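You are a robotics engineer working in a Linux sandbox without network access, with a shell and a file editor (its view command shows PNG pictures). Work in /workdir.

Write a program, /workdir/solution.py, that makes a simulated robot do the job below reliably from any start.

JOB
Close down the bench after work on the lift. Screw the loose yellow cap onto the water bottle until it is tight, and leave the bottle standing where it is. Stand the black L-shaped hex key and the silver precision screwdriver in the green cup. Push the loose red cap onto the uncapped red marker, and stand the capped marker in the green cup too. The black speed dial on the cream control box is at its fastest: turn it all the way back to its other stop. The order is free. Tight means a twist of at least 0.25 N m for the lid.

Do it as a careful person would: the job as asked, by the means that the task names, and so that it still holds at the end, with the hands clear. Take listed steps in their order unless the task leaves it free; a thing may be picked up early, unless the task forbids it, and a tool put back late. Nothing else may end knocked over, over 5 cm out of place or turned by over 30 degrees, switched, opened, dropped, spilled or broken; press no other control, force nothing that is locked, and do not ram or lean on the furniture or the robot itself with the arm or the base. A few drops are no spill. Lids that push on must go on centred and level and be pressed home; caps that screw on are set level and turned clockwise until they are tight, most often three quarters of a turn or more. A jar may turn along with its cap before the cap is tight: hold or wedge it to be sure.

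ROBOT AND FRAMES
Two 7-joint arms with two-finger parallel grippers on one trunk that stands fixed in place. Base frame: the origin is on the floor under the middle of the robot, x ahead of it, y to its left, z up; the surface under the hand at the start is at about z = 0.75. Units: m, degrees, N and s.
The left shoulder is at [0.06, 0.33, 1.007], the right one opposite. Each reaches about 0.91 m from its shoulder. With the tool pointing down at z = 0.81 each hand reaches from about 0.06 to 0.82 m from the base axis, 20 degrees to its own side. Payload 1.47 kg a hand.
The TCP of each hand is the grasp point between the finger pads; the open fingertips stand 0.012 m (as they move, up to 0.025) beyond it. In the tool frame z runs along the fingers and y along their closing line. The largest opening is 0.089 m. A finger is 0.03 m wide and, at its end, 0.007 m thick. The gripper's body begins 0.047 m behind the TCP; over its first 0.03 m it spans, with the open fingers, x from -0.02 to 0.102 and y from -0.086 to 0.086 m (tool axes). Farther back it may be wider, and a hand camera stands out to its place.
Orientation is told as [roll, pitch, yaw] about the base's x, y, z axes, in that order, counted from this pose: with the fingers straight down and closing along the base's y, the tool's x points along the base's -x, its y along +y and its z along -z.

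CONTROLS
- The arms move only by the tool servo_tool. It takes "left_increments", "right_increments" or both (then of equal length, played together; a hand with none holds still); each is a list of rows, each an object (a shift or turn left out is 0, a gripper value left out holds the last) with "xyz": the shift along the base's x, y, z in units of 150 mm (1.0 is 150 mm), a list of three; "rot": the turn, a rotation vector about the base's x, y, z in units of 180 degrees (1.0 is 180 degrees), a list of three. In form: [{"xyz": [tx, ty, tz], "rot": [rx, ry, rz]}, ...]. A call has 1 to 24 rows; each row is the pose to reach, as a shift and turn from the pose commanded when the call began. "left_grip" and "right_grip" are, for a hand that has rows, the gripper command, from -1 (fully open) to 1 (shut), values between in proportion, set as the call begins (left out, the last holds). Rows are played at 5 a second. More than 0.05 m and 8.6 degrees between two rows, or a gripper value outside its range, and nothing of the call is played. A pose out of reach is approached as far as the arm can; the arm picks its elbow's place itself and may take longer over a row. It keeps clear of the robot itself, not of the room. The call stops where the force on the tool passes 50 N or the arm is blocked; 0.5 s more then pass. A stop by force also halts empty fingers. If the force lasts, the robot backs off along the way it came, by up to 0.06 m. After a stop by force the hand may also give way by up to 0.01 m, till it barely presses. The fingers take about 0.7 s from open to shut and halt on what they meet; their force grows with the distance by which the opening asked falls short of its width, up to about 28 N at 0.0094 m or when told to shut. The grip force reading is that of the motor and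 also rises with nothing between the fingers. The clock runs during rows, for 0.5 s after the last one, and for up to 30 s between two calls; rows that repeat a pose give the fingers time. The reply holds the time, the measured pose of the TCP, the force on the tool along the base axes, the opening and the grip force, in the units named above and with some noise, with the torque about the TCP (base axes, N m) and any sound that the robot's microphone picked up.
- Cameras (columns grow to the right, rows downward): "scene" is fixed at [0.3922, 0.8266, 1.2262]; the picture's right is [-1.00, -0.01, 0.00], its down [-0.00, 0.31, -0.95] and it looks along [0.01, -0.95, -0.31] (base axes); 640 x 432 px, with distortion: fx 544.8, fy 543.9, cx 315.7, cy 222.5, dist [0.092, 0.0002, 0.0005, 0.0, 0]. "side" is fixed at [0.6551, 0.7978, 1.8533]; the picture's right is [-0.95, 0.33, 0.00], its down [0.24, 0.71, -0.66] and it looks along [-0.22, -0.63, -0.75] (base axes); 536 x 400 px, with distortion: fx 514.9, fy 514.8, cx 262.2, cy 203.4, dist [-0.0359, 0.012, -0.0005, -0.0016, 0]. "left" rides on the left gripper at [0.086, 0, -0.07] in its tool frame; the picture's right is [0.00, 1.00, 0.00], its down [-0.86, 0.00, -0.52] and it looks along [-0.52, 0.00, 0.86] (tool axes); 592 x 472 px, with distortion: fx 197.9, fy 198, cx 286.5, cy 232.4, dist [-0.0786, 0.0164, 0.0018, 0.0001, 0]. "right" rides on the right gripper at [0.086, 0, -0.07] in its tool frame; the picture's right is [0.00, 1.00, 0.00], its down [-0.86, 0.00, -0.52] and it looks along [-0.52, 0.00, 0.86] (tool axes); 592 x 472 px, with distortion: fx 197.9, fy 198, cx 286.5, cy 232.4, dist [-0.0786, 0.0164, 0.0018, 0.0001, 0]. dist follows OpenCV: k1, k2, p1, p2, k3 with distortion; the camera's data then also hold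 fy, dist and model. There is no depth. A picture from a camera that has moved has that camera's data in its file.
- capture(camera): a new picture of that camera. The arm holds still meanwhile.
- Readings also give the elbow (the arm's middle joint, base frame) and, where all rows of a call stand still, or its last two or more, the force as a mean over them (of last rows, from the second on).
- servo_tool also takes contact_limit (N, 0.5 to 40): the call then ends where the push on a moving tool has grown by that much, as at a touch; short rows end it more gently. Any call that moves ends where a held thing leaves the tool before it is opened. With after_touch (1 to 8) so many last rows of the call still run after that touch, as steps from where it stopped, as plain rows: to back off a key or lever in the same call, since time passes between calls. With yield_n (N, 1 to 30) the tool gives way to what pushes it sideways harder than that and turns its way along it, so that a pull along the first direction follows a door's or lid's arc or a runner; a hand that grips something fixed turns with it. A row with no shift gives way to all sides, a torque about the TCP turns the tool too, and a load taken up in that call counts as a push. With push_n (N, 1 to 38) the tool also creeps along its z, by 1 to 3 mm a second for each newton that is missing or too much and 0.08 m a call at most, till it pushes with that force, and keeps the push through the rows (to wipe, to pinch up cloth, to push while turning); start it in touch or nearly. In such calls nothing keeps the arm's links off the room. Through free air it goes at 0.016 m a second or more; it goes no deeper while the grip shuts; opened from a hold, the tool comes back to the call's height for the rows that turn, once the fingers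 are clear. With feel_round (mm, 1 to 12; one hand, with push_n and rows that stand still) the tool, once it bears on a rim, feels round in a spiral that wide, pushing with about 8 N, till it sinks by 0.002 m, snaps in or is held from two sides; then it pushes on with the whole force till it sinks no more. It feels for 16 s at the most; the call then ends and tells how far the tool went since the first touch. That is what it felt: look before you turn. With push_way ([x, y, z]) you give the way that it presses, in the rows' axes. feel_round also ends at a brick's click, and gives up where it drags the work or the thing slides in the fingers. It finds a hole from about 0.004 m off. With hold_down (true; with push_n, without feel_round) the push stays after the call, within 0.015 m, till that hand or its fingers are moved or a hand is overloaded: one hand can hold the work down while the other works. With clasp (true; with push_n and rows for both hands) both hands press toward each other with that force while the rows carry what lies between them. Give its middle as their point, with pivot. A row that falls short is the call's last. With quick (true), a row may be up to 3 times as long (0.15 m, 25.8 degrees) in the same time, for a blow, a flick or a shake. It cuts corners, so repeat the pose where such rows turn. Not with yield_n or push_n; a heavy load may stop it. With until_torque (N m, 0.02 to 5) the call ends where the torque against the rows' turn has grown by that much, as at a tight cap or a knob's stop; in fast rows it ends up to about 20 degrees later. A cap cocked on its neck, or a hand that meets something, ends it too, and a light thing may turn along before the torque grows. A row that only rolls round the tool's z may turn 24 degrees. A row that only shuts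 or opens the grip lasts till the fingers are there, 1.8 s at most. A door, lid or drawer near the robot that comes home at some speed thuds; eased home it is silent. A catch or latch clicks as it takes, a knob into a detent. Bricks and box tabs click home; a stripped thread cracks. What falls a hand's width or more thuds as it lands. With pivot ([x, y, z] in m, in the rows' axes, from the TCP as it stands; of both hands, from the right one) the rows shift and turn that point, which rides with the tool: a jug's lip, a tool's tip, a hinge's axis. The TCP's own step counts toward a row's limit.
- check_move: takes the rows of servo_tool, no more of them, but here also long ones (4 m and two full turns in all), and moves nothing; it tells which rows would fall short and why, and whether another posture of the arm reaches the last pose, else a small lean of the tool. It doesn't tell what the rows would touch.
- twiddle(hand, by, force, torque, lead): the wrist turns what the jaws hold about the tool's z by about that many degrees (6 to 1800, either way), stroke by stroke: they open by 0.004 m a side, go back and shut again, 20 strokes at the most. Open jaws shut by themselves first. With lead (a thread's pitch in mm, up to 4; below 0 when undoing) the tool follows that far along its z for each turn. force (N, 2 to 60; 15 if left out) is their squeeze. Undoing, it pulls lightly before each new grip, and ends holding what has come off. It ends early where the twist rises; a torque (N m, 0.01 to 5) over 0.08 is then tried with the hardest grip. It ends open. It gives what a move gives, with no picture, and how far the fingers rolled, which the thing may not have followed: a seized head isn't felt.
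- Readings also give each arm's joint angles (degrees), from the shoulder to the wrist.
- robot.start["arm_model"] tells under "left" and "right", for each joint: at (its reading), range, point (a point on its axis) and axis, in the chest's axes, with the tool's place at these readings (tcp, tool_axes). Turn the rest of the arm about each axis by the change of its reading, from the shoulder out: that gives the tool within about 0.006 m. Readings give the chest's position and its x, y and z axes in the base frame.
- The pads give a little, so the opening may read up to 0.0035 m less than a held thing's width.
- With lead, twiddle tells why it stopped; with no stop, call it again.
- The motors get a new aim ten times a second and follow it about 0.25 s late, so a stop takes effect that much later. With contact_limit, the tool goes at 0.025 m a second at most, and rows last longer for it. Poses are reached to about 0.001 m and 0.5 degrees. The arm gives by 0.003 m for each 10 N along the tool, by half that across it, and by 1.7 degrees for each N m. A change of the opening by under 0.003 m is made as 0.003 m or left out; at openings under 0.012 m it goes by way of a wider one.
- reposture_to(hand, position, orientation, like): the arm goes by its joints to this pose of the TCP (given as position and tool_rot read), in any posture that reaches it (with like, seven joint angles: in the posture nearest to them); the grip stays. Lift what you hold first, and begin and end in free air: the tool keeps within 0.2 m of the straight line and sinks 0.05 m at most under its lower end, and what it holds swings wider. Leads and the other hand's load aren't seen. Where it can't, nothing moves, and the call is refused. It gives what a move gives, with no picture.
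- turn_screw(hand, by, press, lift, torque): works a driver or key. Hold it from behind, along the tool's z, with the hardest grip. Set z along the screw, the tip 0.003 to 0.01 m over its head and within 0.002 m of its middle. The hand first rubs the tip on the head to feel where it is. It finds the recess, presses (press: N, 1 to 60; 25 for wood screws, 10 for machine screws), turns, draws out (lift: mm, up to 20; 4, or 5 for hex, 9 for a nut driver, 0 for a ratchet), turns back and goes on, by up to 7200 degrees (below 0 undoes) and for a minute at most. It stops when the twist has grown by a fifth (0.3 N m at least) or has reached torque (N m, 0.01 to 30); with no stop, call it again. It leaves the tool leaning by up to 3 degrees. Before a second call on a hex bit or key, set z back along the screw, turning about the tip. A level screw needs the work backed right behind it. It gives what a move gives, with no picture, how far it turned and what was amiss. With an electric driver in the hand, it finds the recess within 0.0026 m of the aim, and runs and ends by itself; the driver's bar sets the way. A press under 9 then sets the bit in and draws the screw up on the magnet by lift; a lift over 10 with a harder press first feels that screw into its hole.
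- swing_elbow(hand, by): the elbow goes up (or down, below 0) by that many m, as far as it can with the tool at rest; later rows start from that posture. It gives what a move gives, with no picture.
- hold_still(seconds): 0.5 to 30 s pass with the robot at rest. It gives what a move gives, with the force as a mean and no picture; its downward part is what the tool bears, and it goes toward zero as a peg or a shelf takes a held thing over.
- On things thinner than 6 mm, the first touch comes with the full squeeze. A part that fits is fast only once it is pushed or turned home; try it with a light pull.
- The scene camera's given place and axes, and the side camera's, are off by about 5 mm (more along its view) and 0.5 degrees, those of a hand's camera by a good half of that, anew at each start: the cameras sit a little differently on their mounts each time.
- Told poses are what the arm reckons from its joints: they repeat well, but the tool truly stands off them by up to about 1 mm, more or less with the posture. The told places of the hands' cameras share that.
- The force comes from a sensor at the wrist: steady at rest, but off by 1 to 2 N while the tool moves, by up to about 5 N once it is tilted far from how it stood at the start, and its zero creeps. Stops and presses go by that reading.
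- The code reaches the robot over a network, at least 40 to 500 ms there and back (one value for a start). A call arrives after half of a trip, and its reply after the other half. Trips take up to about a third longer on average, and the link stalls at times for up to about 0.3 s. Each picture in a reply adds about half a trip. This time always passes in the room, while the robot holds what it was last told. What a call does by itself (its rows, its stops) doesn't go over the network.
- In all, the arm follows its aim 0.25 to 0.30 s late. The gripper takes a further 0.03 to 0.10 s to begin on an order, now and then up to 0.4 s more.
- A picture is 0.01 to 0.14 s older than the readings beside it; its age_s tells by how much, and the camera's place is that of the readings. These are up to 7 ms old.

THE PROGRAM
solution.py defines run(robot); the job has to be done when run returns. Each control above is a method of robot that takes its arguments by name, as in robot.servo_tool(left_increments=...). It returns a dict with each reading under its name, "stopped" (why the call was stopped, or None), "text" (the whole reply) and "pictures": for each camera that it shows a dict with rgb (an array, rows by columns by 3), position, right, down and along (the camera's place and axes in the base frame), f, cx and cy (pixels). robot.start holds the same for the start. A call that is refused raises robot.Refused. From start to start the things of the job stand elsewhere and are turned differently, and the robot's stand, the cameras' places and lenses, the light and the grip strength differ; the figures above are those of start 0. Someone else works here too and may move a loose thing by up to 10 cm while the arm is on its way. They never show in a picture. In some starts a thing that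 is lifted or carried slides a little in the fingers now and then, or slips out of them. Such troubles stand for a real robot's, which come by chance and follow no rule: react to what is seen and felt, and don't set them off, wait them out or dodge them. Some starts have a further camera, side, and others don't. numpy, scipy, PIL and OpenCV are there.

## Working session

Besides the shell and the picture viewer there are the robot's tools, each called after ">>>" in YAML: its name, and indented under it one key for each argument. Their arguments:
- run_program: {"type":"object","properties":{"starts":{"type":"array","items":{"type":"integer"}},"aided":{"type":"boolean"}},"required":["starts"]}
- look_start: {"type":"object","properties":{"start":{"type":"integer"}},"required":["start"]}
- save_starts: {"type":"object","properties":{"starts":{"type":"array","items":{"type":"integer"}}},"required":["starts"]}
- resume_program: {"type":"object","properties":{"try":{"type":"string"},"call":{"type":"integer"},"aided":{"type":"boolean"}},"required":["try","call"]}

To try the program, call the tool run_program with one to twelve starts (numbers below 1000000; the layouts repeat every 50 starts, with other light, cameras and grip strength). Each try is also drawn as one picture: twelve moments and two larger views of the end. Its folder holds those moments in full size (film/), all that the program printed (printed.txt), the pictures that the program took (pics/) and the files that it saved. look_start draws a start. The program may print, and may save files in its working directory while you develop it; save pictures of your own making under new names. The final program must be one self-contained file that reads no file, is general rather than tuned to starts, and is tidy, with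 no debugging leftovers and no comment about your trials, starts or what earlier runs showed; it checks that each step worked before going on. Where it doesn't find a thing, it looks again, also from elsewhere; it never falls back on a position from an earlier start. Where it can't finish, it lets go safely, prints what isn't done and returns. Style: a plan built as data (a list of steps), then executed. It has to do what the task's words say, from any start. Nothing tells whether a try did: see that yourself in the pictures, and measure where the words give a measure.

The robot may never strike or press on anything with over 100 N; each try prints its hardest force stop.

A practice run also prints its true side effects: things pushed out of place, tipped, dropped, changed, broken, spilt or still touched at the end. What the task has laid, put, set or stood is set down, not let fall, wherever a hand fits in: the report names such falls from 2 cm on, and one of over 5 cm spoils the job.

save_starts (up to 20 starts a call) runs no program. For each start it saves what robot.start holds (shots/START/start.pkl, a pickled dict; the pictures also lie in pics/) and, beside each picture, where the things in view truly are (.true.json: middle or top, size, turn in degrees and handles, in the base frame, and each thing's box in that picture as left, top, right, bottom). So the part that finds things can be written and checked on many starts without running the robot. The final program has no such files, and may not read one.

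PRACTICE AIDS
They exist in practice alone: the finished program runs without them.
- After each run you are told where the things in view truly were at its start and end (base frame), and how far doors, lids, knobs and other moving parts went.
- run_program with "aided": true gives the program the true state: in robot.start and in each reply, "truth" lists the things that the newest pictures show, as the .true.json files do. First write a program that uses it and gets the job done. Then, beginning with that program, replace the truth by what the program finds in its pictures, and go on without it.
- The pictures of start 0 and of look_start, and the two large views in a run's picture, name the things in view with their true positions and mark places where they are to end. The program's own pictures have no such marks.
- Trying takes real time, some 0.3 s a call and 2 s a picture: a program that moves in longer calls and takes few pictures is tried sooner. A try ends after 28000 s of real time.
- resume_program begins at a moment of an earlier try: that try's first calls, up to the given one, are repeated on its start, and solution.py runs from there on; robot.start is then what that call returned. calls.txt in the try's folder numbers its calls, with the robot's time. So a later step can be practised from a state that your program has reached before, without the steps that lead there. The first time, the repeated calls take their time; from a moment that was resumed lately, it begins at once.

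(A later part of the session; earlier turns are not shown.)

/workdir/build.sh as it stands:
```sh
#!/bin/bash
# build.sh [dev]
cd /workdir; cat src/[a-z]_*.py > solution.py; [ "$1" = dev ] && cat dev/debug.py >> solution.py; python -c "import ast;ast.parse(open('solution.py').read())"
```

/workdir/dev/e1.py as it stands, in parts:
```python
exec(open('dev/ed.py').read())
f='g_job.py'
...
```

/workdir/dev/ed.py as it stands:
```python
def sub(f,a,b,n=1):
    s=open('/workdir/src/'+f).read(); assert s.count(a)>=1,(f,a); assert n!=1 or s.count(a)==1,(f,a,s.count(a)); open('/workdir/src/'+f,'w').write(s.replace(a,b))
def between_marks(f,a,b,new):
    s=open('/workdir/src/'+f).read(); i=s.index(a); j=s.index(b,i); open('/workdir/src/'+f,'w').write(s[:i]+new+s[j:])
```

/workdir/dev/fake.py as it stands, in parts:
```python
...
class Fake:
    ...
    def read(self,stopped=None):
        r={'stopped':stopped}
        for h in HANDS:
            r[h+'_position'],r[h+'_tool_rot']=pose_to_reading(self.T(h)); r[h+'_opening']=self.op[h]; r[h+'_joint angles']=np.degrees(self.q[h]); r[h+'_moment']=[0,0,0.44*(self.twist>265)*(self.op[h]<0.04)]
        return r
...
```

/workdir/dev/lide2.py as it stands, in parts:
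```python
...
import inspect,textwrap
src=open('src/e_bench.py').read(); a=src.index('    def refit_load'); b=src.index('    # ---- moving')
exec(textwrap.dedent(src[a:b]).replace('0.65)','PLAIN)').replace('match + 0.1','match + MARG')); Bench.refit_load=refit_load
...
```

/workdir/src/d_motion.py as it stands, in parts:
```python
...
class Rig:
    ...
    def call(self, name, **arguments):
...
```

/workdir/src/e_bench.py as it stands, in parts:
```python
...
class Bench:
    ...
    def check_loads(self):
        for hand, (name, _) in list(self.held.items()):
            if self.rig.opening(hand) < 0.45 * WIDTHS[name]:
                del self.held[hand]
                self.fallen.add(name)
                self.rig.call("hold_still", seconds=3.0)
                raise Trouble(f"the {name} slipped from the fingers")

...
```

```bash
cd /workdir; cat src/f_handling.py; sed -n 286,392p src/g_job.py
```

```text
# ---------------------------------------------------------------- picking up and setting down

@dataclass
class Hold:
    """How a lying thing may be taken: the least, best and most of each measure."""
    along: tuple            # the place on its axis
    lean: tuple             # the fingers' lean toward its free end, degrees
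    free_end: float         # 1 or -1: the way along its axis to the end that sticks out of the hand
    roll: float = 12.0


HOLDS = {
    "key": [Hold((0.077, 0.084, 0.087), (36.0, 47.0, 56.0), -1.0, roll=0.0),
            Hold((0.011, 0.012, 0.015), (36.0, 45.0, 52.0), 1.0, roll=0.0)],
    "screwdriver": [Hold((0.095, 0.109, 0.115), (15.0, 38.0, 50.0), -1.0)],
    "marker": [Hold((0.012, 0.036, 0.052), (-15.0, 10.0, 45.0), 1.0)],
    "capped marker": [Hold((0.008, 0.015, 0.024), (20.0, 42.0, 55.0), 1.0),
                      Hold((0.111, 0.12, 0.127), (20.0, 42.0, 55.0), -1.0)],
    "cap": [Hold((0.03, 0.037, 0.042), (15.0, 35.0, 55.0), -1.0)],
    "lid": [Hold((0.013, 0.014, 0.015), (50.0, 55.0, 58.0), -1.0, roll=0.0)],
}
UPRIGHT_HOLDS = {"lid": (0.0055, 50.0), "cap": (0.023, 25.0)}       # the fingertips' height, the most lean
PLAY = 0.016                                                        # by which the fingers open wider than a thing
HOLLOW = 0.2                                                        # the least hollowness of an open end


def centred(grip):
    """The grip after the pads have brought the thing's axis into the plane between them."""
    axis, point = grip[:3, 2], at(grip, (0, 0, max(0.0, -grip[:3, 3] @ grip[:3, 2])))
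    hinge = unit(np.cross(axis, axis * (1, 0, 1)) + 1e-12)
    return shifted(turned(grip, point, hinge, np.degrees(abs(np.arcsin(axis[1])))), -point[1] * Y)


def awkwardness(T):
    """How far a tool pose is from pointing down with its fingers side by side."""
    return T[2, 2] + 2 * abs(T[2, 1])


class Handler(Bench):
    """Takes things from the bench and sets them down on it."""

    def grasps(self, name, T, anyhow=False, count=500):
        """Tool poses that take the resting thing, and how well each agrees with its hold."""
        random = self.random
        if not SHAPES[name].has_heading(T):
            height, most = UPRIGHT_HOLDS[name]
            lean = random.uniform(-25, most, count) * (random.random(count) < 0.6)
            if T[2, 2] < 0 and not anyhow:
                lean, height = random.uniform(50, 58, count), height - 0.003
            poses = straddle(T[:3, 3], random.uniform(-180, 180, count), lean, 0.0, WIDTHS[name], TABLE + height)
            return poses, -0.05 * abs(lean)
        holds, length = HOLDS[name], np.ptp(SHAPES[name].outline[:, 2])
        if anyhow:
            along = (min(0.012, 0.4 * length), 0.5 * length, min(max(length - 0.008, 0.6 * length), 0.11))
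            lean = (0.0, 38.0 * (name == "key"), 8.0 if name == "lid" else 52.0)
            holds = [Hold(along, lean, end, holds[0].roll) for end in (1.0, -1.0)]
        poses, merits = [], []
        for rank, hold in enumerate(holds):
            along, lean = random.triangular(*hold.along, count), random.uniform(hold.lean[0], hold.lean[2], count)
            roll = hold.roll * random.uniform(-1, 1, count) * (random.random(count) < 0.5)
            poses.append(straddle(T[:3, 3] + along[:, None] * T[:3, 2], bearing(hold.free_end * T[:3, 2]), lean, roll,
                                  WIDTHS[name] + PLAY, TABLE + (0.0018 if name == "key" else 0.003)))
            merits.append(-25 * abs(along - hold.along[1]) - 0.02 * abs(lean - hold.lean[1]) - 0.06 * abs(roll)
                          - 0.5 * rank)
        return np.concatenate(poses), np.concatenate(merits)

    def choose_grasps(self, name, hands, suits, anyhow, failed):
        """Hands and grasps, the best first; suits tells how well a hand and grip serve what comes next."""
        T, choices = self.locate(name), []
        poses, merits = self.grasps(name, T, anyhow)
        for hand in hands:
            space = self.space(hand, [name, OTHER[hand]], WIDTHS[name] + PLAY)
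            total = merits + space.merits(poses)
            best = best_first(total, 40)
            for k in best[np.isfinite(space.merits(shifted(poses[best], HOVER * Z)))][::3]:
                later = suits(hand, np.linalg.inv(poses[k]) @ T) if suits else 0.0
                choices.append((total[k] + later - failed.count(hand), hand, poses[k]))
        return [choice[1:] for choice in sorted(choices, key=lambda choice: -choice[0]) if np.isfinite(choice[0])]

    def hover_over(self, name, choices):
        """Takes a hand over the thing for one of the grasps; gives the hand and its grip, or None."""
        for hand in dict.fromkeys(hand for hand, _ in choices):
            self.make_way(OTHER[hand], self.things[name][:3, 3])
            grasps = np.array([grasp for h, grasp in choices if h == hand][:5])
            k = self.go(hand, shifted(grasps, HOVER * Z), WIDTHS[name] + PLAY, lambda k: grasps[k][None])
            if k is not None:
                return hand, np.linalg.inv(grasps[k]) @ self.things[name]
        return None

    def close_in(self, hand, name, grip):
        """Lowers the open fingers round the thing, looking on the way; False if it is no longer there."""
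        for height in (0.024, 0.0):
            last, views = self.things[name], [self.look(hand)]
            self.notice_changes(views, name)
            T = self.refit(name, views)
            if T is None or apart(name, last, T) > 0.015:
                return False
            grasp = T @ np.linalg.inv(grip)
            if self.space(hand, [name]).hand_gaps(grasp) < 0.001:
                return False
            self.line(hand, shifted(grasp, (self.rig.pose(hand) - grasp)[2, 3] * Z))
            self.line(hand, shifted(grasp, height * Z), step=0.005 if height else 0.003, contact_limit=4.0)
            if self.rig.pose(hand)[2, 3] > grasp[2, 3] + height + 0.003:
                return False
        return True

    def grip(self, hand, name):
        """Shuts the fingers on the thing between them; opens them again and gives False if they miss it."""
        if name == "key":
            self.fingers(hand, 0.013)
            self.press(hand, -Z, 3.0, rows=8)
        self.fingers(hand, 0.0)
        if abs(self.rig.opening(hand) - WIDTHS[name]) > min(0.004, 0.4 * WIDTHS[name]):
            self.fingers(hand, WIDTHS[name] + PLAY)
            return False
        self.held[hand] = name, centred(np.linalg.inv(self.rig.pose(hand)) @ self.things.pop(name))
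        return True

    def find_mouth(self, name, hands):
        """Looks at the ends of a fallen lid or cap and gives its pose the open end at the origin; False if unsure."""
        shape, hollows, views = SHAPES[name], {}, []
        length, lies = shape.outline[:, 2].max(), shape.has_heading(self.locate(name))
        for height, way in ((0.0, -1.0), (length, 1.0)):
            end, outward = at(self.locate(name), height * Z), way * self.things[name][:3, 2]
            wanted = -unit(outward + 0.6 * Z)
            for hand in sorted(hands, key=lambda hand: -SIDE[hand] * end[1]) if outward[2] > -0.9 else []:
                self.make_way(OTHER[hand], end)
                view = self.watch(hand, end, (-20, 55), (0.06, 0.14), lambda sights: 12 * sights @ wanted)
                if view:
                    views.append(view)
                    if self.refit(name, views) is not None and unit(view.camera[:3, 3] - end) @ outward > 0.4:
                        hollows[way] = hollowness(view, self.things[name], height, WIDTHS[name] / 2)
                    break
        if not hollows or lies != shape.has_heading(self.locate(name)):
            return False
        if hollows.get(1.0, HOLLOW) > hollows.get(-1.0, HOLLOW):
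            self.things[name] = end_for_end(shape, self.things[name])
        return True

    def take(self, name, hands, suits=None, anyhow=False, lift=HOVER):
        """Picks a thing up, first setting it right way up or in a better place if need be; gives the hand."""
        free, failed, moves = [hand for hand in HANDS if hand not in self.held], [], 0
        for _ in range(10):
            upset = (name in UPRIGHT_HOLDS and not anyhow
                     and (name in self.fallen or SHAPES[name].has_heading(self.locate(name))))
            if upset and not self.find_mouth(name, free):
                continue
            upward = self.locate(name)[2, 2]
            righting = upset and upward < (0.5 if name == "lid" else -0.5)
            choices = self.choose_grasps(name, *((free, None) if righting else (hands, suits)), anyhow, failed)
            reached = self.hover_over(name, choices)
            if reached is None and (anyhow or moves == 3):
                break
            if reached is None:
                moves += 1
                self.move_aside(name, free)
                continue
            hand, grip = reached
            taken = self.close_in(hand, name, grip) and self.grip(hand, name)
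            self.shift(hand, (lift if taken else HOVER) * Z, step=0.02)
            if not taken:
                failed.append(hand)
            elif righting:
                self.set_down(hand, SHAPES[name].rests[int(upward < -0.5)])
            else:
                return hand
        self.look_elsewhere(name)
        raise Trouble(f"found no way to pick up the {name}")

    def move_aside(self, name, hands):
        """Brings a thing to a better place. Upright fingers hold the thin key badly, so it is slid if it can be."""
        hand = self.take(name, hands, anyhow=True, lift=0.0015 if name == "key" else HOVER)
        if name != "key" or not self.slide(hand):
            self.set_down(hand)

    def good_places(self, hand, rests, costs=0.0):
        """The resting poses for the load that are roomy and from where it is easy to take again, the best first."""
        name, grip = self.held[hand]
        shape, opening = SHAPES[name], WIDTHS[name] + PLAY
        space = self.space(hand, [OTHER[hand]], opening)
        outlines = apply(rests, shape.outline[::6])
        room, from_edge = space.tree.query(outlines + 0.02 * Z)[0].min(-1), inset(self.top, outlines).min(-1)
        merits = (space.merits(rests @ np.linalg.inv(grip)) + 40 * np.minimum(room, 0.11)
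                  + 50 * np.minimum(from_edge, 0.1) - costs)
        best = best_first(np.where(from_edge > 0.02, merits, -np.inf), 150)
        grasps, liking = self.grasps(name, rests[0], count=40)
        again = rests[best] @ np.linalg.inv(rests[0]) @ grasps[liking.argmax()]
        merits[best] += np.max([self.space(h, [name, OTHER[h]], opening, loaded=False).merits(again) for h in HANDS]
                               + [np.full(len(best), -3.0)], 0)
        return rests[best[best_first(merits[best], 30)]]

    def leave_at(self, hand, rest):
        """Lowers the load until it rests, lets go and looks where it is."""
        name, grip = self.held[hand]
        self.line(hand, shifted(rest @ np.linalg.inv(grip), -0.004 * Z), step=0.003, contact_limit=3.0)
        self.things[name] = rest
        self.release(hand, PLAY)
        self.shift(hand, HOVER * Z, step=0.02)
        self.refit(name, [self.look(hand)])

    def slide(self, hand):
        """Takes the load just over the bench to a better place nearby; False if there is no clear way to one."""
        name, grip = self.held[hand]
        start, T, space = self.rig.pose(hand), self.carried(hand), self.space(hand)
        *shift, spin = self.random.uniform((-0.13, -0.13, 0.0, -100), (0.13, 0.13, 0.0, 100), (600, 4)).T
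        rests = shifted(turned(T, start[:3, 3], Z, spin), np.transpose(shift) - 0.0015 * Z)
        for rest in self.good_places(hand, rests, 6 * np.linalg.norm(shift, axis=0) + 0.005 * abs(spin)):
            path = between(start, shifted(rest @ np.linalg.inv(grip), 0.0015 * Z), 0.012, 5.0)
            if space.is_free(path, min(0.006, space.hand_gaps(start) - 0.001)) and self.can_follow(hand, space, path):
                self.play(hand, path)
                self.leave_at(hand, shifted(self.carried(hand), -0.0015 * Z))
                return True
        return False

    def set_down(self, hand, rest=None):
        """Lays the load on a free place in front of the robot."""
        name, grip = self.held[hand]
        shape, count = SHAPES[name], 600
        spins = turn(Z, np.arange(0, 360, 5.0) if shape.round else [0.0])
        rests = [T for rest in (shape.rests if rest is None else [rest]) for T in rest @ spins]
        rest = min(rests, key=lambda rest: awkwardness(rest @ np.linalg.inv(grip)))
        moves = (pose(self.random.uniform((0.42, -0.35, 0.0), (0.62, 0.35, 0.0), (count, 3)))
                 @ turn(Z, self.random.uniform(-180, 180, count)))
        rests = self.good_places(hand, moves @ shifted(rest, -at(rest, shape.middle) * (1, 1, 0)))[:6]
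        goals = rests @ np.linalg.inv(grip)
        if len(goals):
            self.make_way(OTHER[hand], goals[0, :3, 3])
        k = self.go(hand, shifted(goals, 0.04 * Z), onward=lambda k: goals[k][None])
        if k is None:
            raise Trouble(f"found no place to set down the {name}")
        self.notice_changes([self.look(hand)])
        self.leave_at(hand, rests[k])
    def read_dial(self, hand):
        """Looks at the box from where the hand is; False if it is not where it was or the dial can't be read."""
        last, view = self.things["box"], self.look(hand)
        box = self.refit("box", [view])
        angle = None if box is None else dial_angle(box, view)
        self.dial = self.dial if angle is None else angle
        return angle is not None and np.linalg.norm((box - last)[:3, 3]) < 0.012

    def turn_dial(self):
        for _ in range(4):
            last = self.locate("box")
            hand, (paths, _, rolls) = max(((hand, self.dial_strokes(hand)) for hand in HANDS),
                                          key=lambda choice: max(choice[1][1], default=-np.inf))
            self.make_way(OTHER[hand], last[:3, 3])
            k = self.go(hand, shifted(paths[:, 0], 0.04 * Z), 0.03,
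                        lambda k: np.array([*paths[k], shifted(paths[k, -1], 0.04 * Z)]))
            if k is None:
                break
            planned = self.dial
            if not self.read_dial(hand) or abs(self.dial - planned) > 10:
                continue
            path, roll = self.things["box"] @ np.linalg.inv(last) @ paths[k], np.radians(rolls[k])
            self.line(hand, shifted(path[0], 0.02 * Z), 0.02)
            if not self.line(hand, path[0], step=0.003, contact_limit=3.0):
                self.fingers(hand, DIAL_WIDTH * np.cos(roll) + 0.011 * np.sin(roll) + 0.0015)
                self.play(hand, path[1:], until_torque=0.3)
                self.release(hand, 0.011)
            self.shift(hand, 0.04 * Z)
            self.fingers(hand, 0.04)
            if self.read_dial(hand) and self.dial > DIAL_SWING - 7:
                return
        raise Trouble("the dial did not get to its slow stop")

    # ---- the marker

    def meetings(self, marker_hand, cap_hand, count=2500):
        """Poses of the two hands, low over bare bench, with the cap home on the marker; the best first."""
        grips = [np.linalg.inv(self.held[hand][1]) for hand in (marker_hand, cap_hand)]
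        side, rise, spin, askew = self.random.uniform((15, 5, -180, -25), (165, 70, 180, 25), (count, 4)).T
        axes = (turn(Z, side * SIDE[cap_hand]) @ turn(Y, -rise))[:, :3, 0]
        points = self.random.uniform((0.42, -0.28, 0.86), (0.62, 0.28, 1.1), (count, 3))
        joint = frame(points, axes, X)
        cameras = [bearing(at(grip, self.mounts[marker_hand][:3, 3])) for grip in grips]
        quarter = cameras[0] - cameras[1] + self.random.choice((-90.0, 90.0), count) + askew
        markers = joint @ turn(Z, spin) @ pose(-BARREL_END * Z) @ grips[0]
        caps = joint @ turn(Z, spin + quarter) @ grips[1]
        merits = -0.02 * abs(askew) - 8 * points[:, 2] - 1.5 * markers[:, 2, 2] - 2 * (inset(self.top, points) < 0.14)
        for name in set(TALL) & set(self.things):
            merits += 15 * np.minimum(np.linalg.norm((points - self.things[name][:3, 3])[:, :2], axis=1), 0.13)
        for hand, poses in ((marker_hand, markers), (cap_hand, caps), (cap_hand, shifted(caps, 0.05 * axes)),
                            (marker_hand, markers @ pose(-0.06 * Z)), (cap_hand, caps @ pose(-0.06 * Z))):
            usable = np.isfinite(merits)
            merits[usable] += self.space(hand, [OTHER[hand], "marker", "cap"]).merits(poses[usable], 0.035) * 0.6
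        best = best_first(merits, 60)
        if len(best):
            arms = [np.concatenate([moved_spheres(poses[best], gripper_spheres(WIDTHS["cap"])),
                                    self.rig.arms[hand].link_spheres(self.rig.arms[hand].solve(poses[best])[0])], 1)
                    for hand, poses in ((marker_hand, markers), (cap_hand, caps))]
            room = least_gap(*arms)
            merits[best] += np.where(room > 0.008, 100 * np.minimum(room, 0.025), -np.inf)
        best = best[best_first(merits[best], 5)]
        return markers[best], caps[best], axes[best]

    def look_at_cap(self, marker_hand, cap_hand, afresh):
        """The poses of marker and cap. Each hand's view tells how far the cap's mouth is beside the marker's neck."""
        views = [self.look(marker_hand), self.look(cap_hand)]
        for hand, name in ((marker_hand, "marker"), (cap_hand, "cap")):
            clear = self.without_others(views, name)
            if afresh or match_of(SHAPES[name], self.carried(hand), clear) < 0.6:
                if self.refit_load(hand, views) < 0.7 * SHAPES[name].least_match:
                    raise Trouble(f"the {name} is not to be seen in the hand")
        marker, cap = self.carried(marker_hand), self.carried(cap_hand)
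        asides = np.array([unit(np.cross(marker[:3, 2], cap[:3, 3] - view.camera[:3, 3])) for view in views])
        offsets = [(seen_aside(view, cap, (0.002, 0.008), PEN_RADIUS, aside),
                    seen_aside(view, marker, (0.096, 0.106), NECK_RADIUS, aside)) for view, aside in zip(views, asides)]
        offsets = [0.0 if None in pair else pair[0] - pair[1] for pair in offsets]
        return marker, shifted(cap, np.linalg.pinv(asides, 0.2) @ offsets)

    def aim_cap(self, marker_hand, cap_hand):
        """Holds the cap in line with the marker, its mouth a little before the tip."""
        for looks in range(6):
            marker, cap = self.look_at_cap(marker_hand, cap_hand, afresh=looks == 0)
            aimed = frame(at(marker, (0, 0, MARKER_LENGTH + 0.007)), marker[:3, 2], cap[:3, 0])
            self.line(cap_hand, aimed @ np.linalg.inv(cap) @ self.rig.pose(cap_hand), step=0.01)
            if looks and np.linalg.norm(np.cross((aimed - cap)[:3, 3], marker[:3, 2])) < 0.0007:
                break

    def cap_gap(self, marker_hand, cap_hand):
        """How far the cap has yet to go."""
        return (np.linalg.inv(self.carried(marker_hand)) @ self.carried(cap_hand))[2, 3] - BARREL_END

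    def push_cap(self, marker_hand, cap_hand, feel):
        """Slides the cap over the neck, feeling for it if so told, and presses it; True if it has gone home."""
        way = -self.carried(marker_hand)[:3, 2]
        self.rig.heard = ""
        self.shift(cap_hand, (self.cap_gap(marker_hand, cap_hand) + 0.003) * way, step=0.002, contact_limit=4.0)
        if feel and self.cap_gap(marker_hand, cap_hand) > 0.013:
            self.press(cap_hand, way, 8.0, feel_round=3.0)
        if self.cap_gap(marker_hand, cap_hand) > 0.013:
            return False
        for force in (22.0, 32.0):
            if "snap" not in self.rig.heard:
                self.press(cap_hand, way, force, rows=10)
        self.press(cap_hand, way, 4.0, rows=6)
        self.look_at_cap(marker_hand, cap_hand, afresh=True)
        return self.cap_gap(marker_hand, cap_hand) < (0.007 if "snap" in self.rig.heard else 0.0)
```

```bash
cd /workdir; python - <<'E'
exec(open('dev/ed.py').read())
sub('e_bench.py','''                self.rig.call("hold_still", seconds=3.0)
''','''                self.rig.call("hold_still", seconds=3.0)        # it has to lie still before it is looked for
''')
E
./build.sh dev; cat src/c_vision.py | head -270
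```

```text
# ---------------------------------------------------------------- pictures

BENCH = (0.2, 0.92, -0.62, 0.62)        # the part of the bench that is searched: x from, to, y from, to
WITHIN_REACH = 0.9                      # from the base axis
WOOD = np.array([1.1, 1.0, 0.78])       # the hue of the bench top, to which each picture is balanced
GREY_CUES = ("pale", "label", "steel", "clutter")
NOISE = 0.6                             # of a cue in one pixel, allowing for the errors that neighbours share


def ramp(value, zero, one):
    return np.clip((value - zero) / (one - zero), 0.0, 1.0).astype(np.float32)


def disc(size):
    return cv2.getStructuringElement(cv2.MORPH_ELLIPSE, (size, size))


def through_lens(picture, points):
    """Pixels of points that are given in the camera's own axes."""
    depth = np.maximum(points[..., 2], 0.005)
    x, y = np.clip(points[..., 0] / depth, -3, 3), np.clip(points[..., 1] / depth, -3, 3)
    k1, k2, p1, p2, k3 = picture.get("dist", np.zeros(5))
    r2 = x * x + y * y
    radial = 1 + r2 * (k1 + r2 * (k2 + r2 * k3))
    u = x * radial + 2 * p1 * x * y + p2 * (r2 + 2 * x * x)
    v = y * radial + p1 * (r2 + 2 * y * y) + 2 * p2 * x * y
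    fx, fy = picture["f"], picture.get("fy", picture["f"])
    return np.stack([fx * u + picture["cx"] - 0.5, fy * v + picture["cy"] - 0.5], -1)


def told_camera(picture):
    return frame(picture["position"], picture["along"], picture["right"])


def sample(image, pixels):
    return ndimage.map_coordinates(image, [pixels[..., 1], pixels[..., 0]], order=1)


def paint(canvas, pixels, value):
    hull = cv2.convexHull(np.round(np.clip(pixels, -4000, 4000) * 16).astype(np.int32))
    cv2.fillConvexPoly(canvas, hull, value, shift=4)


def area_of(pixels):
    return cv2.contourArea(cv2.convexHull(pixels.astype(np.float32)))


# Edges of a finger's outline: from, to (x, y outward of the pad, z from the tip) and which way is outside.
FINGER_EDGES = np.array([[(0.009, 0.0007, 0), (-0.009, 0.0007, 0), (0, -1, 1)],
                         [(-0.0157, 0.0007, -0.006), (-0.0157, 0.0007, -0.028), (-1, -1, 0)],
                         [(0.016, 0.007, -0.004), (0.016, 0.007, -0.010), (0, 1, 0)],
                         [(0.016, 0.008, -0.021), (0.016, 0.008, -0.032), (0, 1, 0)],
                         [(0.014, 0.0037, 0), (0.014, 0.0057, 0), (0, 0, 1)]])


def find_mount(pictures, mount, opening):
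    """Corrects a hand camera's place in the tool frame by where its pictures show the open fingers."""
    start, end, outward = np.swapaxes(FINGER_EDGES, 0, 1)
    edge = np.linspace(start, end, 8) + (0, opening / 2, fingertip(opening))
    points, along, outward = (np.concatenate([a, a * (1, -1, 1)]).reshape(-1, 3)
                              for a in np.broadcast_arrays(edge, unit(end - start), outward))

    def pixels(shift, nudge=0.0):
        return through_lens(pictures[0], (points + nudge - mount[:3, 3] - shift[..., None, :]) @ mount[:3, :3])

    zero = np.zeros(3)
    normal = unit(pixels(zero, 1e-4 * along) - pixels(zero))[:, ::-1] * (1, -1)
    normal *= np.sign(np.sum(normal * (pixels(zero, 1e-4 * outward) - pixels(zero)), 1))[:, None]
    grey = np.max([picture["rgb"].mean(2) for picture in pictures], 0)
    shifts = np.array(list(itertools.product(np.arange(-0.01, 0.0101, 0.001), repeat=3)))
    tried = pixels(shifts)
    contrast = sample(np.sqrt(grey), tried + 1.5 * normal) - sample(np.sqrt(grey), tried - 1.5 * normal)
    shift = shifts[contrast.sum(1).argmax()]
    across = np.arange(-3, 3.01, 0.25)
    for _ in range(2):
        profile = sample(grey, pixels(shift)[:, None] + across[:, None] * normal[:, None])
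        dark, light = profile[:, :3].mean(1, keepdims=True), profile[:, -3:].mean(1, keepdims=True)
        covered = np.clip((light - profile) / np.maximum(light - dark, 1), 0, 1).sum(1, keepdims=True)
        found = pixels(shift) + (across[0] + 0.25 * (covered - 0.5)) * normal
        sharp = (light - dark)[:, 0] > 30
        shift = least_squares(lambda s: np.r_[np.sum((pixels(s) - found) * normal, 1) * sharp / 0.3, s / 0.004],
                              shift, loss="soft_l1", x_scale=1e-3).x
    return shifted(mount, shift)


def gripper_outlines(opening):
    """Convex pieces, in the tool frame, that cover what the hand hides from its own camera."""
    tip, half = fingertip(opening), opening / 2
    sections = [[(0.0, tip), (0.0085, tip), (0.0085, tip - 0.04), (0.0, tip - 0.04)],
                [(0.008, tip - 0.011), (0.0125, tip - 0.011), (0.0125, tip - 0.04), (0.008, tip - 0.04)],
                [(-0.003, tip - 0.04), (0.015, tip - 0.036), (0.043, tip - 0.06), (0.06 - half, -0.09),
                 (0.01 - half, -0.055)]]
    pieces = [np.array([(x, s * (half + y), z) for x in (-width, width) for y, z in section])
              for s in (-1, 1) for section, width in zip(sections, (0.016, 0.01, 0.0155))]
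    return pieces + [np.array([(x, s * 0.053, z) for s in (-1, 1) for x, z in
                               ((-0.02, -0.046), (0.023, -0.046), (0.034, -0.08), (0.04, -0.11), (-0.02, -0.11))])]


class View:
    """One picture with its camera's pose, its colour cues and the pixels in which they can be trusted."""

    def __init__(self, picture, camera, wood=WOOD, other_arm=()):
        self.picture, self.camera, self.inverse = picture, camera, np.linalg.inv(camera)
        self.rgb = picture["rgb"].astype(np.float32)
        self.unique, self.seen, self.backed = np.ones((3,) + self.rgb.shape[:2], np.uint8)
        self.wood, self.other_arm, self.maps = wood, other_arm, None

    def project(self, points):
        return through_lens(self.picture, points @ self.inverse[:3, :3].T + self.inverse[:3, 3])

    def depth(self, points):
        return (points - self.camera[:3, 3]) @ self.camera[:3, 2]

    def cover(self, pieces):
        mask = np.zeros_like(self.seen)
        for piece in pieces:
            if self.depth(piece).max() > 0.01:
                paint(mask, self.project(piece), 1)
        return mask

    def hiding(self, alike=(), before=(), behind=()):
        """A copy of this view that allows for pieces like the thing sought, before it or behind it.

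        A colour counts even where it may be hidden, but its absence does not; what is behind spoils only grey cues.
        """
        view = copy.copy(self)
        alike, before, behind = (1 - cv2.dilate(self.cover(pieces), np.ones((5, 5), np.uint8))
                                 for pieces in (alike, before, behind))
        view.unique, view.seen, view.backed = self.unique & alike, self.seen & alike & before, self.backed & behind
        return view

    def unglared(self, cue):
        """A copy of this view in which streaks of glare amid the cue have that cue too."""
        view, layer = copy.copy(self), self.cues()[cue]
        streaks = ramp(self.rgb[..., 0], 244, 252) * cv2.morphologyEx(layer, cv2.MORPH_CLOSE, disc(15))
        view.maps = {**self.maps, cue: np.maximum(layer, streaks)}
        return view

    def back_with(self, top):
        """Notes where the bench top, a convex outline, is the background: grey things stand out only there."""
        picture, (rows, columns) = self.picture, self.seen.shape
        pixels = np.stack(np.meshgrid(np.arange(2.0, columns, 4), np.arange(2.0, rows, 4)), -1)
        lens = np.array([[picture["f"], 0, picture["cx"]], [0, picture.get("fy", picture["f"]), picture["cy"]], Z])
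        rays = cv2.undistortPoints(pixels.reshape(-1, 1, 2), lens, np.array(picture.get("dist", np.zeros(5)), float))
        rays = np.pad(rays[:, 0], ((0, 0), (0, 1)), constant_values=1.0) @ self.camera[:3, :3].T
        spots = self.camera[:3, 3] + rays * ((TABLE - self.camera[2, 3]) / np.minimum(rays[:, 2:], -1e-6))
        inside = np.maximum(inset(top, spots), -0.1).reshape(pixels.shape[:2])
        self.backed = (cv2.resize(inside, (columns, rows)) > 0.001).astype(np.uint8)

    def trusted(self, cue):
        if cue in GREY_CUES:
            return (self.seen & self.backed).astype(np.float32)
        return (self.seen | self.unique & (self.cues()[cue] > 0.6) if cue else self.seen).astype(np.float32)

    def at_points(self, cue, points):
        """The cue, or with None the colour, where a grid of points is seen, and how far it is trusted there."""
        pixels = self.project(points).astype(np.float32)
        trusted = cv2.remap(self.trusted(cue), pixels, None, cv2.INTER_LINEAR) * (self.depth(points) > 0.02)
        return cv2.remap(self.cues()[cue] if cue else self.rgb, pixels, None, cv2.INTER_LINEAR), trusted

    def wood_colour(self):
        """The hue of the bench top in this picture, or the one given if little of the bench is seen."""
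        colours, seen = self.at_points(None, level_grid((0.33, 0.8, -0.45, 0.5), TABLE, 0.008))
        r, g, b = colours[seen > 0.9].T + 1
        woody = (r > g) & (g > b) & (r < 1.35 * g) & (b > 0.5 * g) & (r > 1.15 * b) & (g > 50) & (r < 252)
        if woody.sum() > 150:
            return np.array([np.median(r[woody] / g[woody]), 1.0, np.median(b[woody] / g[woody])])
        return self.wood

    def cues(self):
        """For each colour cue, how surely each pixel has it."""
        if self.maps is None:
            self.wood = self.wood_colour()
            r, g, b = np.moveaxis(self.rgb / (self.wood / WOOD).astype(np.float32), 2, 0)
            maps = {"red": ramp((r - g - abs(g - b)) / (r + 15), 0.08, 0.45),
                    "yellow": ramp((b + 8) / (np.minimum(r, g) + 8), 0.72, 0.48) * ramp(r / (g + 1), 0.85, 1.0),
                    "green": ramp((g - np.maximum(r, b)) / (g + 12), 0.04, 0.24),
                    "blue": ramp((b - r) / (b + 25), 0.15, 0.35) * ramp(b / (g + 1), 1.0, 1.15)}
            maps["yellow"] *= ramp(g / (r + 1), 0.5, 0.62)
            plain = 1 - np.max(list(maps.values()), 0)
            glare = ramp(self.rgb[..., 0], 244, 252)
            grey = ramp((b + 6) / (r + 6), 0.79, 0.91) * plain
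            woody = np.minimum(plain, 1 - grey * (1 - glare)) * self.seen * (g > 45) + 1e-4
            light = (g + 1) / (cv2.blur(woody * (g + 1), (41, 41)) / cv2.blur(woody, (41, 41)))
            dark = np.maximum(ramp(light, 0.86, 0.52), ramp(g, 45, 25)) * plain
            maps["pale"] = grey * ramp(light, 0.45, 0.7) * (1 - glare * ramp(self.rgb[..., 2], 250, 238))
            maps["label"] = np.maximum(maps["pale"], maps["green"])
            maps["steel"] = np.maximum(grey * (1 - glare), dark)
            maps["clutter"] = np.max([maps["steel"], maps["pale"], 1 - plain], 0)
            self.maps = maps
        return self.maps


def level_grid(region, height, step):
    x, y = np.meshgrid(np.arange(region[0], region[1], step), np.arange(region[2], region[3], step))
    return np.stack([x, y, np.full_like(x, height)], -1)


def inset(outline, points):
    """How far the points lie, seen from above, inside a convex counterclockwise outline."""
    inward = unit(np.roll(outline, -1, 0) - outline)[:, ::-1] * (-1, 1)
    return (points[..., :2] @ inward.T - np.sum(outline * inward, 1)).min(-1)


def pieces_of(name, T):
    return [apply(T, part.outline) for part in SHAPES[name].parts]


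# ---------------------------------------------------------------- finding things

class Patch:
    """The bit of a view round a thing, in which drawings of the thing are compared with the cues."""
    FINE = 4

    def __init__(self, view, shape, T, blur):
        self.view, self.shape, self.blur = view, shape, blur
        points = apply(T, np.concatenate([part.outline for part in shape.parts if part.cue]))
        pixels = view.project(points)
        self.step = int(np.sqrt(np.prod(np.minimum(np.ptp(pixels, axis=0), 400)) / 9000)) + 1
        margin = (3 * blur + 4) * self.step
        self.low = np.maximum(pixels.min(0) - margin, 0).astype(int)
        self.size = ((np.minimum(pixels.max(0) + margin, view.seen.shape[::-1]) - self.low) // self.step).astype(int)
        self.pixel = self.step * view.depth(points.mean(0)) / view.picture["f"]
        self.usable = self.size.min() > 6 and view.depth(points).min() > 0.015
        if self.usable:
            seen = np.array([self.cut(view.trusted(cue)) for cue in shape.cues])
            self.seen, drawn = seen * (1 - self.draw(T, shape.cues + ["clear"])[-1]), self.draw(T, shape.cues)
            reach = np.ones((2 * int(2 * blur + 2) + 1,) * 2, np.uint8)
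            self.near = np.array([cv2.dilate((layer > 0).astype(np.uint8), reach) > 0 for layer in drawn])
            self.cues = self.smooth([self.cut(view.cues()[cue]) for cue in shape.cues])
            outlines = [[view.project(apply(T, part.outline)) for part in shape.parts if part.cue == cue]
                        for cue in shape.cues]
            whole = [min(sum(map(area_of, parts)), area_of(np.concatenate(parts))) for parts in outlines]
            self.shares = np.minimum((drawn * seen).sum((1, 2)) * self.step ** 2 / np.maximum(whole, 1.0), 1.0)
            self.share = self.shares.mean()
            self.usable = self.share > 0.12

    def cut(self, image):
        (u, v), (w, h) = self.low, self.size * self.step
        return cv2.resize(image[v:v + h, u:u + w], tuple(self.size), interpolation=cv2.INTER_AREA)

    def smooth(self, layers):
        return np.array([cv2.GaussianBlur(layer, (0, 0), self.blur) for layer in layers * self.seen]) * self.near

    def draw(self, T, cues):
        canvas = np.zeros(self.size[::-1] * self.FINE, np.uint8)
        parts = [part for part in self.shape.parts if part.cue in cues]
        eye = at(np.linalg.inv(T), self.view.camera[:3, 3])
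        for part in sorted(parts, key=lambda part: -np.linalg.norm(part.outline.mean(0) - eye)):
            pixels = self.view.project(apply(T, part.outline))
            paint(canvas, (pixels - self.low + 0.5) * self.FINE / self.step - 0.5, cues.index(part.cue) + 1)
        return np.array([cv2.resize((canvas == k + 1).astype(np.float32), tuple(self.size),
                                    interpolation=cv2.INTER_AREA) for k in range(len(cues))])

    def misfit(self, T):
        return (self.smooth(self.draw(T, self.shape.cues)) - self.cues)[self.near]

    def slack(self, T):
        """How the misfit changes with the likely errors of each cue's spread and strength."""
        drawn = self.draw(T, self.shape.cues)
        spread = np.hypot(*np.gradient(drawn, axis=(1, 2))) * (0.7 / self.step + 0.0007 / self.pixel)
        alone = np.eye(len(drawn))[:, :, None, None]
        return np.stack([self.smooth(change)[self.near] for change in (*(alone * spread), *(alone * 0.2 * drawn))], 1)

    def overlaps(self, T):
        """For each cue, what drawing and picture have in common over their union, a pixel's shift allowed."""
        drawn = self.smooth(self.draw(T, self.shape.cues))
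        tried = np.array([np.roll(drawn, shift, (1, 2)) for shift in itertools.product((-1, 0, 1), repeat=2)])
```

```bash
cd /workdir; sed -n 271,530p src/c_vision.py
```

```text
        return (np.minimum(tried, self.cues).sum((2, 3)) / (np.maximum(tried, self.cues).sum((2, 3)) + 1e-6)).max(0)


def patches_of(shape, T, views, blur):
    return [patch for patch in (Patch(view, shape, T, blur) for view in views) if patch.usable]


def best_views(shape, T, views, count=3):
    """Those of the views that show most of the thing, and from nearest."""
    def worth(patch):
        return patch.share ** 2 / np.linalg.norm(patch.view.camera[:3, 3] - at(T, shape.middle))
    return [patch.view for patch in sorted(patches_of(shape, T, views, 0.9), key=worth, reverse=True)[:count]]


def match_of(shape, T, views, blur=0.9):
    """How well the views show the cues of the thing at this pose: 1 is perfect; a hidden cue tells nothing."""
    shares, overlaps = np.full(len(shape.cues), 1e-6), np.zeros(len(shape.cues))
    for patch in patches_of(shape, T, views, blur):
        shares, overlaps = shares + patch.shares, overlaps + patch.shares * patch.overlaps(T)
    hidden = np.maximum(0.25 - shares, 0.0)
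    return float(np.exp(np.log((overlaps + hidden * 0.6 * shape.least_match) / (shares + hidden) + 1e-3).mean()))


def is_there(shape, T, views, least):
    """Whether one of the views has the thing's place in plain sight, and its cues there."""
    return any(patch.shares.min() > 0.5 and patch.overlaps(T).min() > least
               for patch in patches_of(shape, T, views, 1.6))


def refine(shape, T, views, shifts, spins=(), about=None, blurs=(3.0, 1.6, 0.8)):
    """Fits a pose to the views. The shifts and spins (round about) are the errors that it is likely to have.

    Besides, each view may see the thing shifted by the error of its own camera.
    """
    about = shape.middle if about is None else about
    centre, lever = at(T, about), np.linalg.norm(shape.outline - about, axis=1).max()
    twists = block_diag(np.reshape(shifts, (-1, 3)), np.reshape(spins, (-1, 3)))
    count, amounts, seeing = len(twists), np.zeros(len(twists) + 3 * len(views)), []
    for k, view in enumerate(views):
        sight = centre - view.camera[:3, 3]
        axes, distance = frame(centre, sight, view.camera[:3, 0])[:3, :3].T, np.linalg.norm(sight)
        pixel = distance / view.picture["f"]
        across, along = np.hypot(0.7 * pixel, 0.0005), np.hypot(2 * pixel * distance / lever, 0.002)
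        effects = np.pad(twists, ((0, 3 * len(views)), (0, 0)))
        effects[count + 3 * k:count + 3 * k + 3, :3] = axes * [[across], [across], [along]]
        probes = block_diag(axes * [[1], [1], [distance / lever]], unit(np.reshape(spins, (-1, 3))) / lever)
        seeing.append((view, effects, probes))

    def moved(twist):
        return pose(centre + twist[:3], Rotation.from_rotvec(twist[3:]).as_matrix()) @ pose(-centre) @ T

    def judge(tried):
        misfit = np.concatenate([patch.misfit(moved(tried @ effects)) for patch, effects in patches]) / NOISE
        excused = slack.T @ misfit
        return misfit, misfit @ misfit - excused @ excuse @ excused + tried @ tried

    for blur in blurs:
        patches, slopes, slacks, in_pixels = [], [], [], []
        for view, effects, probes in seeing:
            twist = amounts @ effects
            patch = Patch(view, shape, moved(twist), blur)
            if patch.usable:
                patches.append((patch, effects))
                in_pixels.append(effects @ np.linalg.pinv(patch.pixel * probes))
                changes = [patch.misfit(moved(twist + half)) - patch.misfit(moved(twist - half))
                           for half in 0.5 * patch.pixel * probes]
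                slopes.append((in_pixels[-1] @ changes).T / NOISE)
                slacks.append(patch.slack(moved(twist)) / NOISE)
        if not patches:
            break
        slack = block_diag(*slacks)
        J = np.hstack([np.vstack(slopes), slack])
        excuse, solver = (np.linalg.inv(M.T @ M + np.eye(M.shape[1])) for M in (slack, J))
        (misfit, cost), stride = judge(amounts), 2 * blur
        for _ in range(7):
            step = -(solver @ (J.T @ misfit + np.pad(amounts, (0, slack.shape[1]))))[:len(amounts)]
            pixels = np.abs(step @ np.hstack(in_pixels)).max() + 1e-9
            tried = amounts + step * min(1.0, stride / pixels)
            new_misfit, new_cost = judge(tried)
            if new_cost < cost:
                amounts, misfit, cost = tried, new_misfit, new_cost
            else:
                stride = min(stride, pixels) / 3
            if min(stride, pixels) < 0.05 * blur:
                break
    return moved(amounts[:count] @ twists)


def guesses(shape, rest, views, region, top, count):
    """Likely poses in the region, from plans of the cues that are searched with plans of the thing.

    They lie on the bench top within reach; steel keeps away from its ends, where dark things look like steel.
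    """
    step = 0.0025
    centred = shifted(rest, -at(rest, shape.middle) * (1, 1, 0))
    half = int(np.linalg.norm(apply(centred, shape.outline)[:, :2], axis=1).max() / step) + 5
    poses = turn(Z, np.arange(0, 360, 7.5 if shape.has_heading(rest) else 360)) @ centred
    scores = 1.0
    for cue in shape.cues:
        outlines = [part.outline for part in shape.parts if part.cue == cue]
        grid = level_grid(region, apply(rest, np.concatenate(outlines))[:, 2].mean(), step)
        values, trusted = np.swapaxes([view.at_points(cue, grid) for view in views], 0, 1)
        plan = cv2.GaussianBlur((values * trusted).sum(0) / np.maximum(trusted.sum(0), 0.7), (0, 0), 0.8)
        layers = []
        for T in poses:
            inside = np.zeros((2 * half + 1,) * 2, np.uint8)
            for outline in outlines:
                paint(inside, apply(T, outline)[:, :2] / step + half, 1)
            around = cv2.dilate(inside, np.ones((9, 9), np.uint8)) - cv2.dilate(inside, np.ones((3, 3), np.uint8))
            kernel = inside / inside.sum() - (1.8 if cue == "steel" else 1.0) * around / around.sum()
            layers.append(cv2.filter2D(plan, -1, kernel.astype(np.float32), borderType=cv2.BORDER_CONSTANT))
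        scores = scores * np.maximum(layers, 0.0)
    room = np.minimum(*(inset(top, grid + side * 0.025 * ("steel" in shape.cues) * Y) for side in (-1, 1)))
    best, found = scores.max(0) * (room > -0.005) * (np.hypot(*grid.T[:2]).T < WITHIN_REACH), []
    while len(found) < count and best.max() > 0.03 ** len(shape.cues):
        row, column = np.unravel_index(best.argmax(), best.shape)
        found.append(shifted(poses[scores[:, row, column].argmax()], grid[row, column] * (1, 1, 0)))
        cv2.circle(best, (int(column), int(row)), 12, 0.0, -1)
    return found


def settle_on_bench(shape, T, views, known=False):
    """The resting pose near T that fits the views best, and its match. A known thing may have its telltale hidden."""
    views = best_views(shape, T, views)
    T = refine(shape, T, views, (0.02 * X, 0.02 * Y), [0.3 * Z] * shape.has_heading(T))
    match = match_of(shape, T, views)
    if shape.telltale and (not known or any(patch.share > 0.3 for patch in patches_of(shape.telltale, T, views, 0.9))):
        match = np.sqrt(match * match_of(shape.telltale, T, views))
    return T, match


def end_for_end(shape, T):
    return turned(T, at(T, shape.spheres[:, :3].mean(0)), T[:3, 0] if abs(T[2, 2]) > 0.9 else Z, 180.0)


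def search(name, views, top, earlier, region=BENCH, last=None):
    """The pose at which the thing rests on the bench top, or None. Its last pose and an upright one are favoured.

    What the earlier views show as well was there when the thing was not, and only resembles it. With no last pose,
    the thing has to be in sight in more than one view.
    """
    shape = SHAPES[name]
    fits = [] if last is None else [(*settle_on_bench(shape, last, views, known=True), 0.06)]
    for rest in shape.rests if not fits or fits[0][1] < 0.7 else []:
        starts = guesses(shape, rest, views, region, top, 8)
        starts.sort(key=lambda T: -match_of(shape, T, best_views(shape, T, views), 1.5))
        fits += [(*settle_on_bench(shape, T, views), 0.0) for T in starts[:4 - len(shape.rests)]]
    fits = [fit for fit in fits if fit[2] or not is_there(shape, fit[0], earlier, 0.45 * fit[1])]
    if last is None:
        fits = [fit for fit in fits if sum(patch.shares.min() for patch in patches_of(shape, fit[0], views, 0.9)) > 1.4]
    T, match, _ = max(fits, key=lambda fit: fit[1] + fit[2] - 0.1 * shape.has_heading(fit[0]), default=(None, 0.0, 0.0))
    if match > 0.3 and shape.round and shape.has_heading(T):
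        other, other_match = settle_on_bench(shape, end_for_end(shape, T), views)
        if other_match > match + 0.03 * (last is not None):
            T, match = other, other_match
    return T if match >= max(shape.least_match, shape.least_first_match * (last is None)) else None


def hollowness(view, T, height, radius):
    """How much darker the middle of a round thing's end is than its rim."""
    rings = heading(np.arange(0.0, 360.0, 10.0)) * radius * np.array([0.2, 0.45, 0.78, 0.84, 0.9])[:, None, None]
    light = sample(view.rgb[..., 0], view.project(apply(T, rings + height * Z)))
    return 1 - np.median(light[:2]) / (np.median(light[2:].max(0)) + 1)


def seen_aside(view, T, stretch, radius, aside):
    """How far toward aside the view shows a red stretch of a round thing from its axis; None if it is not plain."""
    across, shifts = np.arange(-0.018, 0.018, 0.0002), np.arange(-0.005, 0.005, 0.00005)
    grid = apply(T, np.linspace(*stretch, 8)[:, None] * Z)[:, None] + across[:, None] * aside
    slope = ndimage.gaussian_filter1d(view.at_points("red", grid)[0].mean(0), 4.0, order=1)
    rise, fall = np.interp(shifts - radius, across, slope), -np.interp(shifts + radius, across, slope)
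    best = (rise + fall).argmax()
    return shifts[best] if min(rise[best], fall[best]) > 0.02 else None


def cup_evidence(view, cup):
    """For each pixel, how much speaks for something thin and dark, something pale, and something red in the cup."""
    cues, wall = view.cues(), SHAPES["cup"].outline
    mouth, floor, middle = (view.cover([apply(cup, wall[(wall[:, 2] > 0) == at_rim] * (scale, scale, 1))])
                            for at_rim, scale in ((True, 0.94), (False, 1.12), (False, 0.68)))
    crease, outside = floor - middle, view.backed & 1 - view.cover([apply(cup, wall * (1.1, 1.1, 1))])
    if not (mouth.any() and floor.any()):
        return np.zeros((3,) + mouth.shape)
    r, g, b = np.moveaxis(np.log(cv2.GaussianBlur(view.rgb.astype(np.float32), (0, 0), 0.9) + 6), 2, 0)
    pale = ramp(r - np.median(r[mouth > 0]), 0.2, 0.6) * (1 - 0.7 * cues["green"])
    glare = cv2.dilate((pale > 0.5).astype(np.uint8), disc(3))
    darker, greyer = (cv2.morphologyEx(layer, cv2.MORPH_BLACKHAT, disc(11))
                      for layer in (np.where(glare, np.median(g[floor > 0]), g), g - (r + b) / 2))
    dark = 2 * np.maximum(ramp(darker, 0.07, 0.2) * (1 - glare), ramp(greyer, 0.1, 0.25)) - 1
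    busy = ramp(cv2.blur(cv2.morphologyEx(g, cv2.MORPH_GRADIENT, disc(3)), (5, 5)), 0.12, 0.3)
    pale = 2 * np.where(mouth, np.maximum(pale, busy * (0.5 - 0.25 * crease)), cues["clutter"]) - (1 - 0.8 * floor)
    not_red = 1 - cv2.dilate(cues["red"], np.ones((5, 5)))
    return view.seen * np.array([np.minimum(dark, 1 - 0.8 * crease) * mouth * not_red,
                                 pale * (mouth | outside) * not_red, 2 * cues["red"] - 1])


def explained(shape, poses, view, evidence):
    """For each pose of a thing in the cup, the sum of the evidence under its drawing, and the sum of its size."""
    parts = sorted((part for part in shape.parts if part.cue != "clear"),
                   key=lambda part: at(poses[0], part.outline.mean(0))[2])
    outlines = [view.project(apply(poses, part.outline[::3])) for part in parts]
    corners = np.concatenate(outlines, 1).reshape(-1, 2)
    (u, v), (right, bottom) = np.clip([corners.min(0), corners.max(0) + 2], 0, view.seen.shape[::-1]).astype(int)
    layers, sums = evidence[:, v:bottom, u:right], []
    for pieces in zip(*outlines):
        canvas = np.zeros(layers.shape[1:], np.uint8)
        for part, piece in zip(parts, pieces):
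            paint(canvas, piece - (u, v), 1 + (part.cue == "red"))
        under = np.concatenate([layers[0][canvas == 1], layers[1][canvas == 2]])
        sums.append((under.sum(), abs(under).sum()))
    return np.array(sums).T


def find_bench_top(views):
    """The convex outline of the bare wood that the views show."""
    grid = level_grid((0.1, 1.2, -1.0, 1.0), TABLE, 0.005)
    clutter, trusted = np.swapaxes([view.at_points("clutter", grid) for view in views], 0, 1)
    wood = (np.sum(np.where(clutter < 0.3, 1, -2) * (trusted > 0.9), 0) > 0).astype(np.uint8)
    labels, count = ndimage.label(cv2.morphologyEx(wood, cv2.MORPH_OPEN, np.ones((7, 7), np.uint8)))
    largest = labels == 1 + np.bincount(labels.ravel(), minlength=2)[1:].argmax()
    hull = cv2.convexHull(grid[largest][:, :2].astype(np.float32))
    return cv2.approxPolyDP(hull, 0.004, True)[:, 0].astype(float)


def find_clutter(views):
    """Points that fill whatever else stands on the bench: the places through which no view sees bare wood."""
    grid = level_grid(BENCH, TABLE, 0.006)
    tops = np.full(grid.shape[:2], -1.0, np.float32)
    for height in np.arange(0.004, 0.22, 0.008):
        clutter, trusted = np.swapaxes([view.at_points("clutter", grid + height * Z) for view in views], 0, 1)
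        solid = ((trusted > 0.9).sum(0) >= 3) & (np.where(trusted > 0.9, clutter, 1.0).min(0) > 0.45)
        tops[cv2.morphologyEx(solid.astype(np.uint8), cv2.MORPH_OPEN, np.ones((2, 2), np.uint8)) > 0] = height
    tops = cv2.dilate(tops, np.ones((3, 3), np.uint8))
    return np.concatenate([grid[tops >= height] + height * Z for height in np.arange(0.0035, 0.22, 0.008)])


def fence_of(top):
    """Points over the left and right ends of the bare bench top, beyond which anything may stand."""
    feet = np.concatenate([np.linspace(a, b, 2 + int(np.linalg.norm(b - a) / 0.012))
                           for a, b in zip(top, np.roll(top, -1, 0)) if abs(b - a)[0] > 0.5 * abs(b - a)[1]])
    feet = np.pad(feet[(abs(feet[:, 1]) > 0.5) & (feet[:, 0] < BENCH[1])], ((0, 0), (0, 1)))
    return np.concatenate([feet + (TABLE + height) * Z for height in np.arange(0.0, 0.25, 0.012)])


def dial_angle(box, view):
    """Where the dial's white pointer stands, in degrees from the middle of its swing."""
    along, across = np.meshgrid(np.linspace(0.004, 0.011, 8), (-0.0027, -0.0005, 0.0005, 0.0027))
    strip = np.stack([along, across, np.full_like(along, DIAL_TOP)], -1).reshape(-1, 3)
    angles = np.arange(-50.0, 50.5, 1.0)
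    nudges = np.pad(list(itertools.product(np.arange(-0.0012, 0.0013, 0.0003), repeat=2)), ((0, 0), (0, 1)))
    points = apply(box @ pose(nudges)[:, None] @ turn(Z, angles), strip)
    light = sample(view.rgb.mean(2) * view.seen, view.project(points)).reshape(points.shape[:2] + along.shape)
    contrast = (light[:, :, 1:3].mean(2) - light[:, :, ::3].max(2)).mean(-1)
    contrast = (contrast * np.exp(-np.sum(nudges ** 2, 1) / 0.003 ** 2)[:, None]).max(0)
    return angles[contrast.argmax()] if contrast.max() > 12 else None
```

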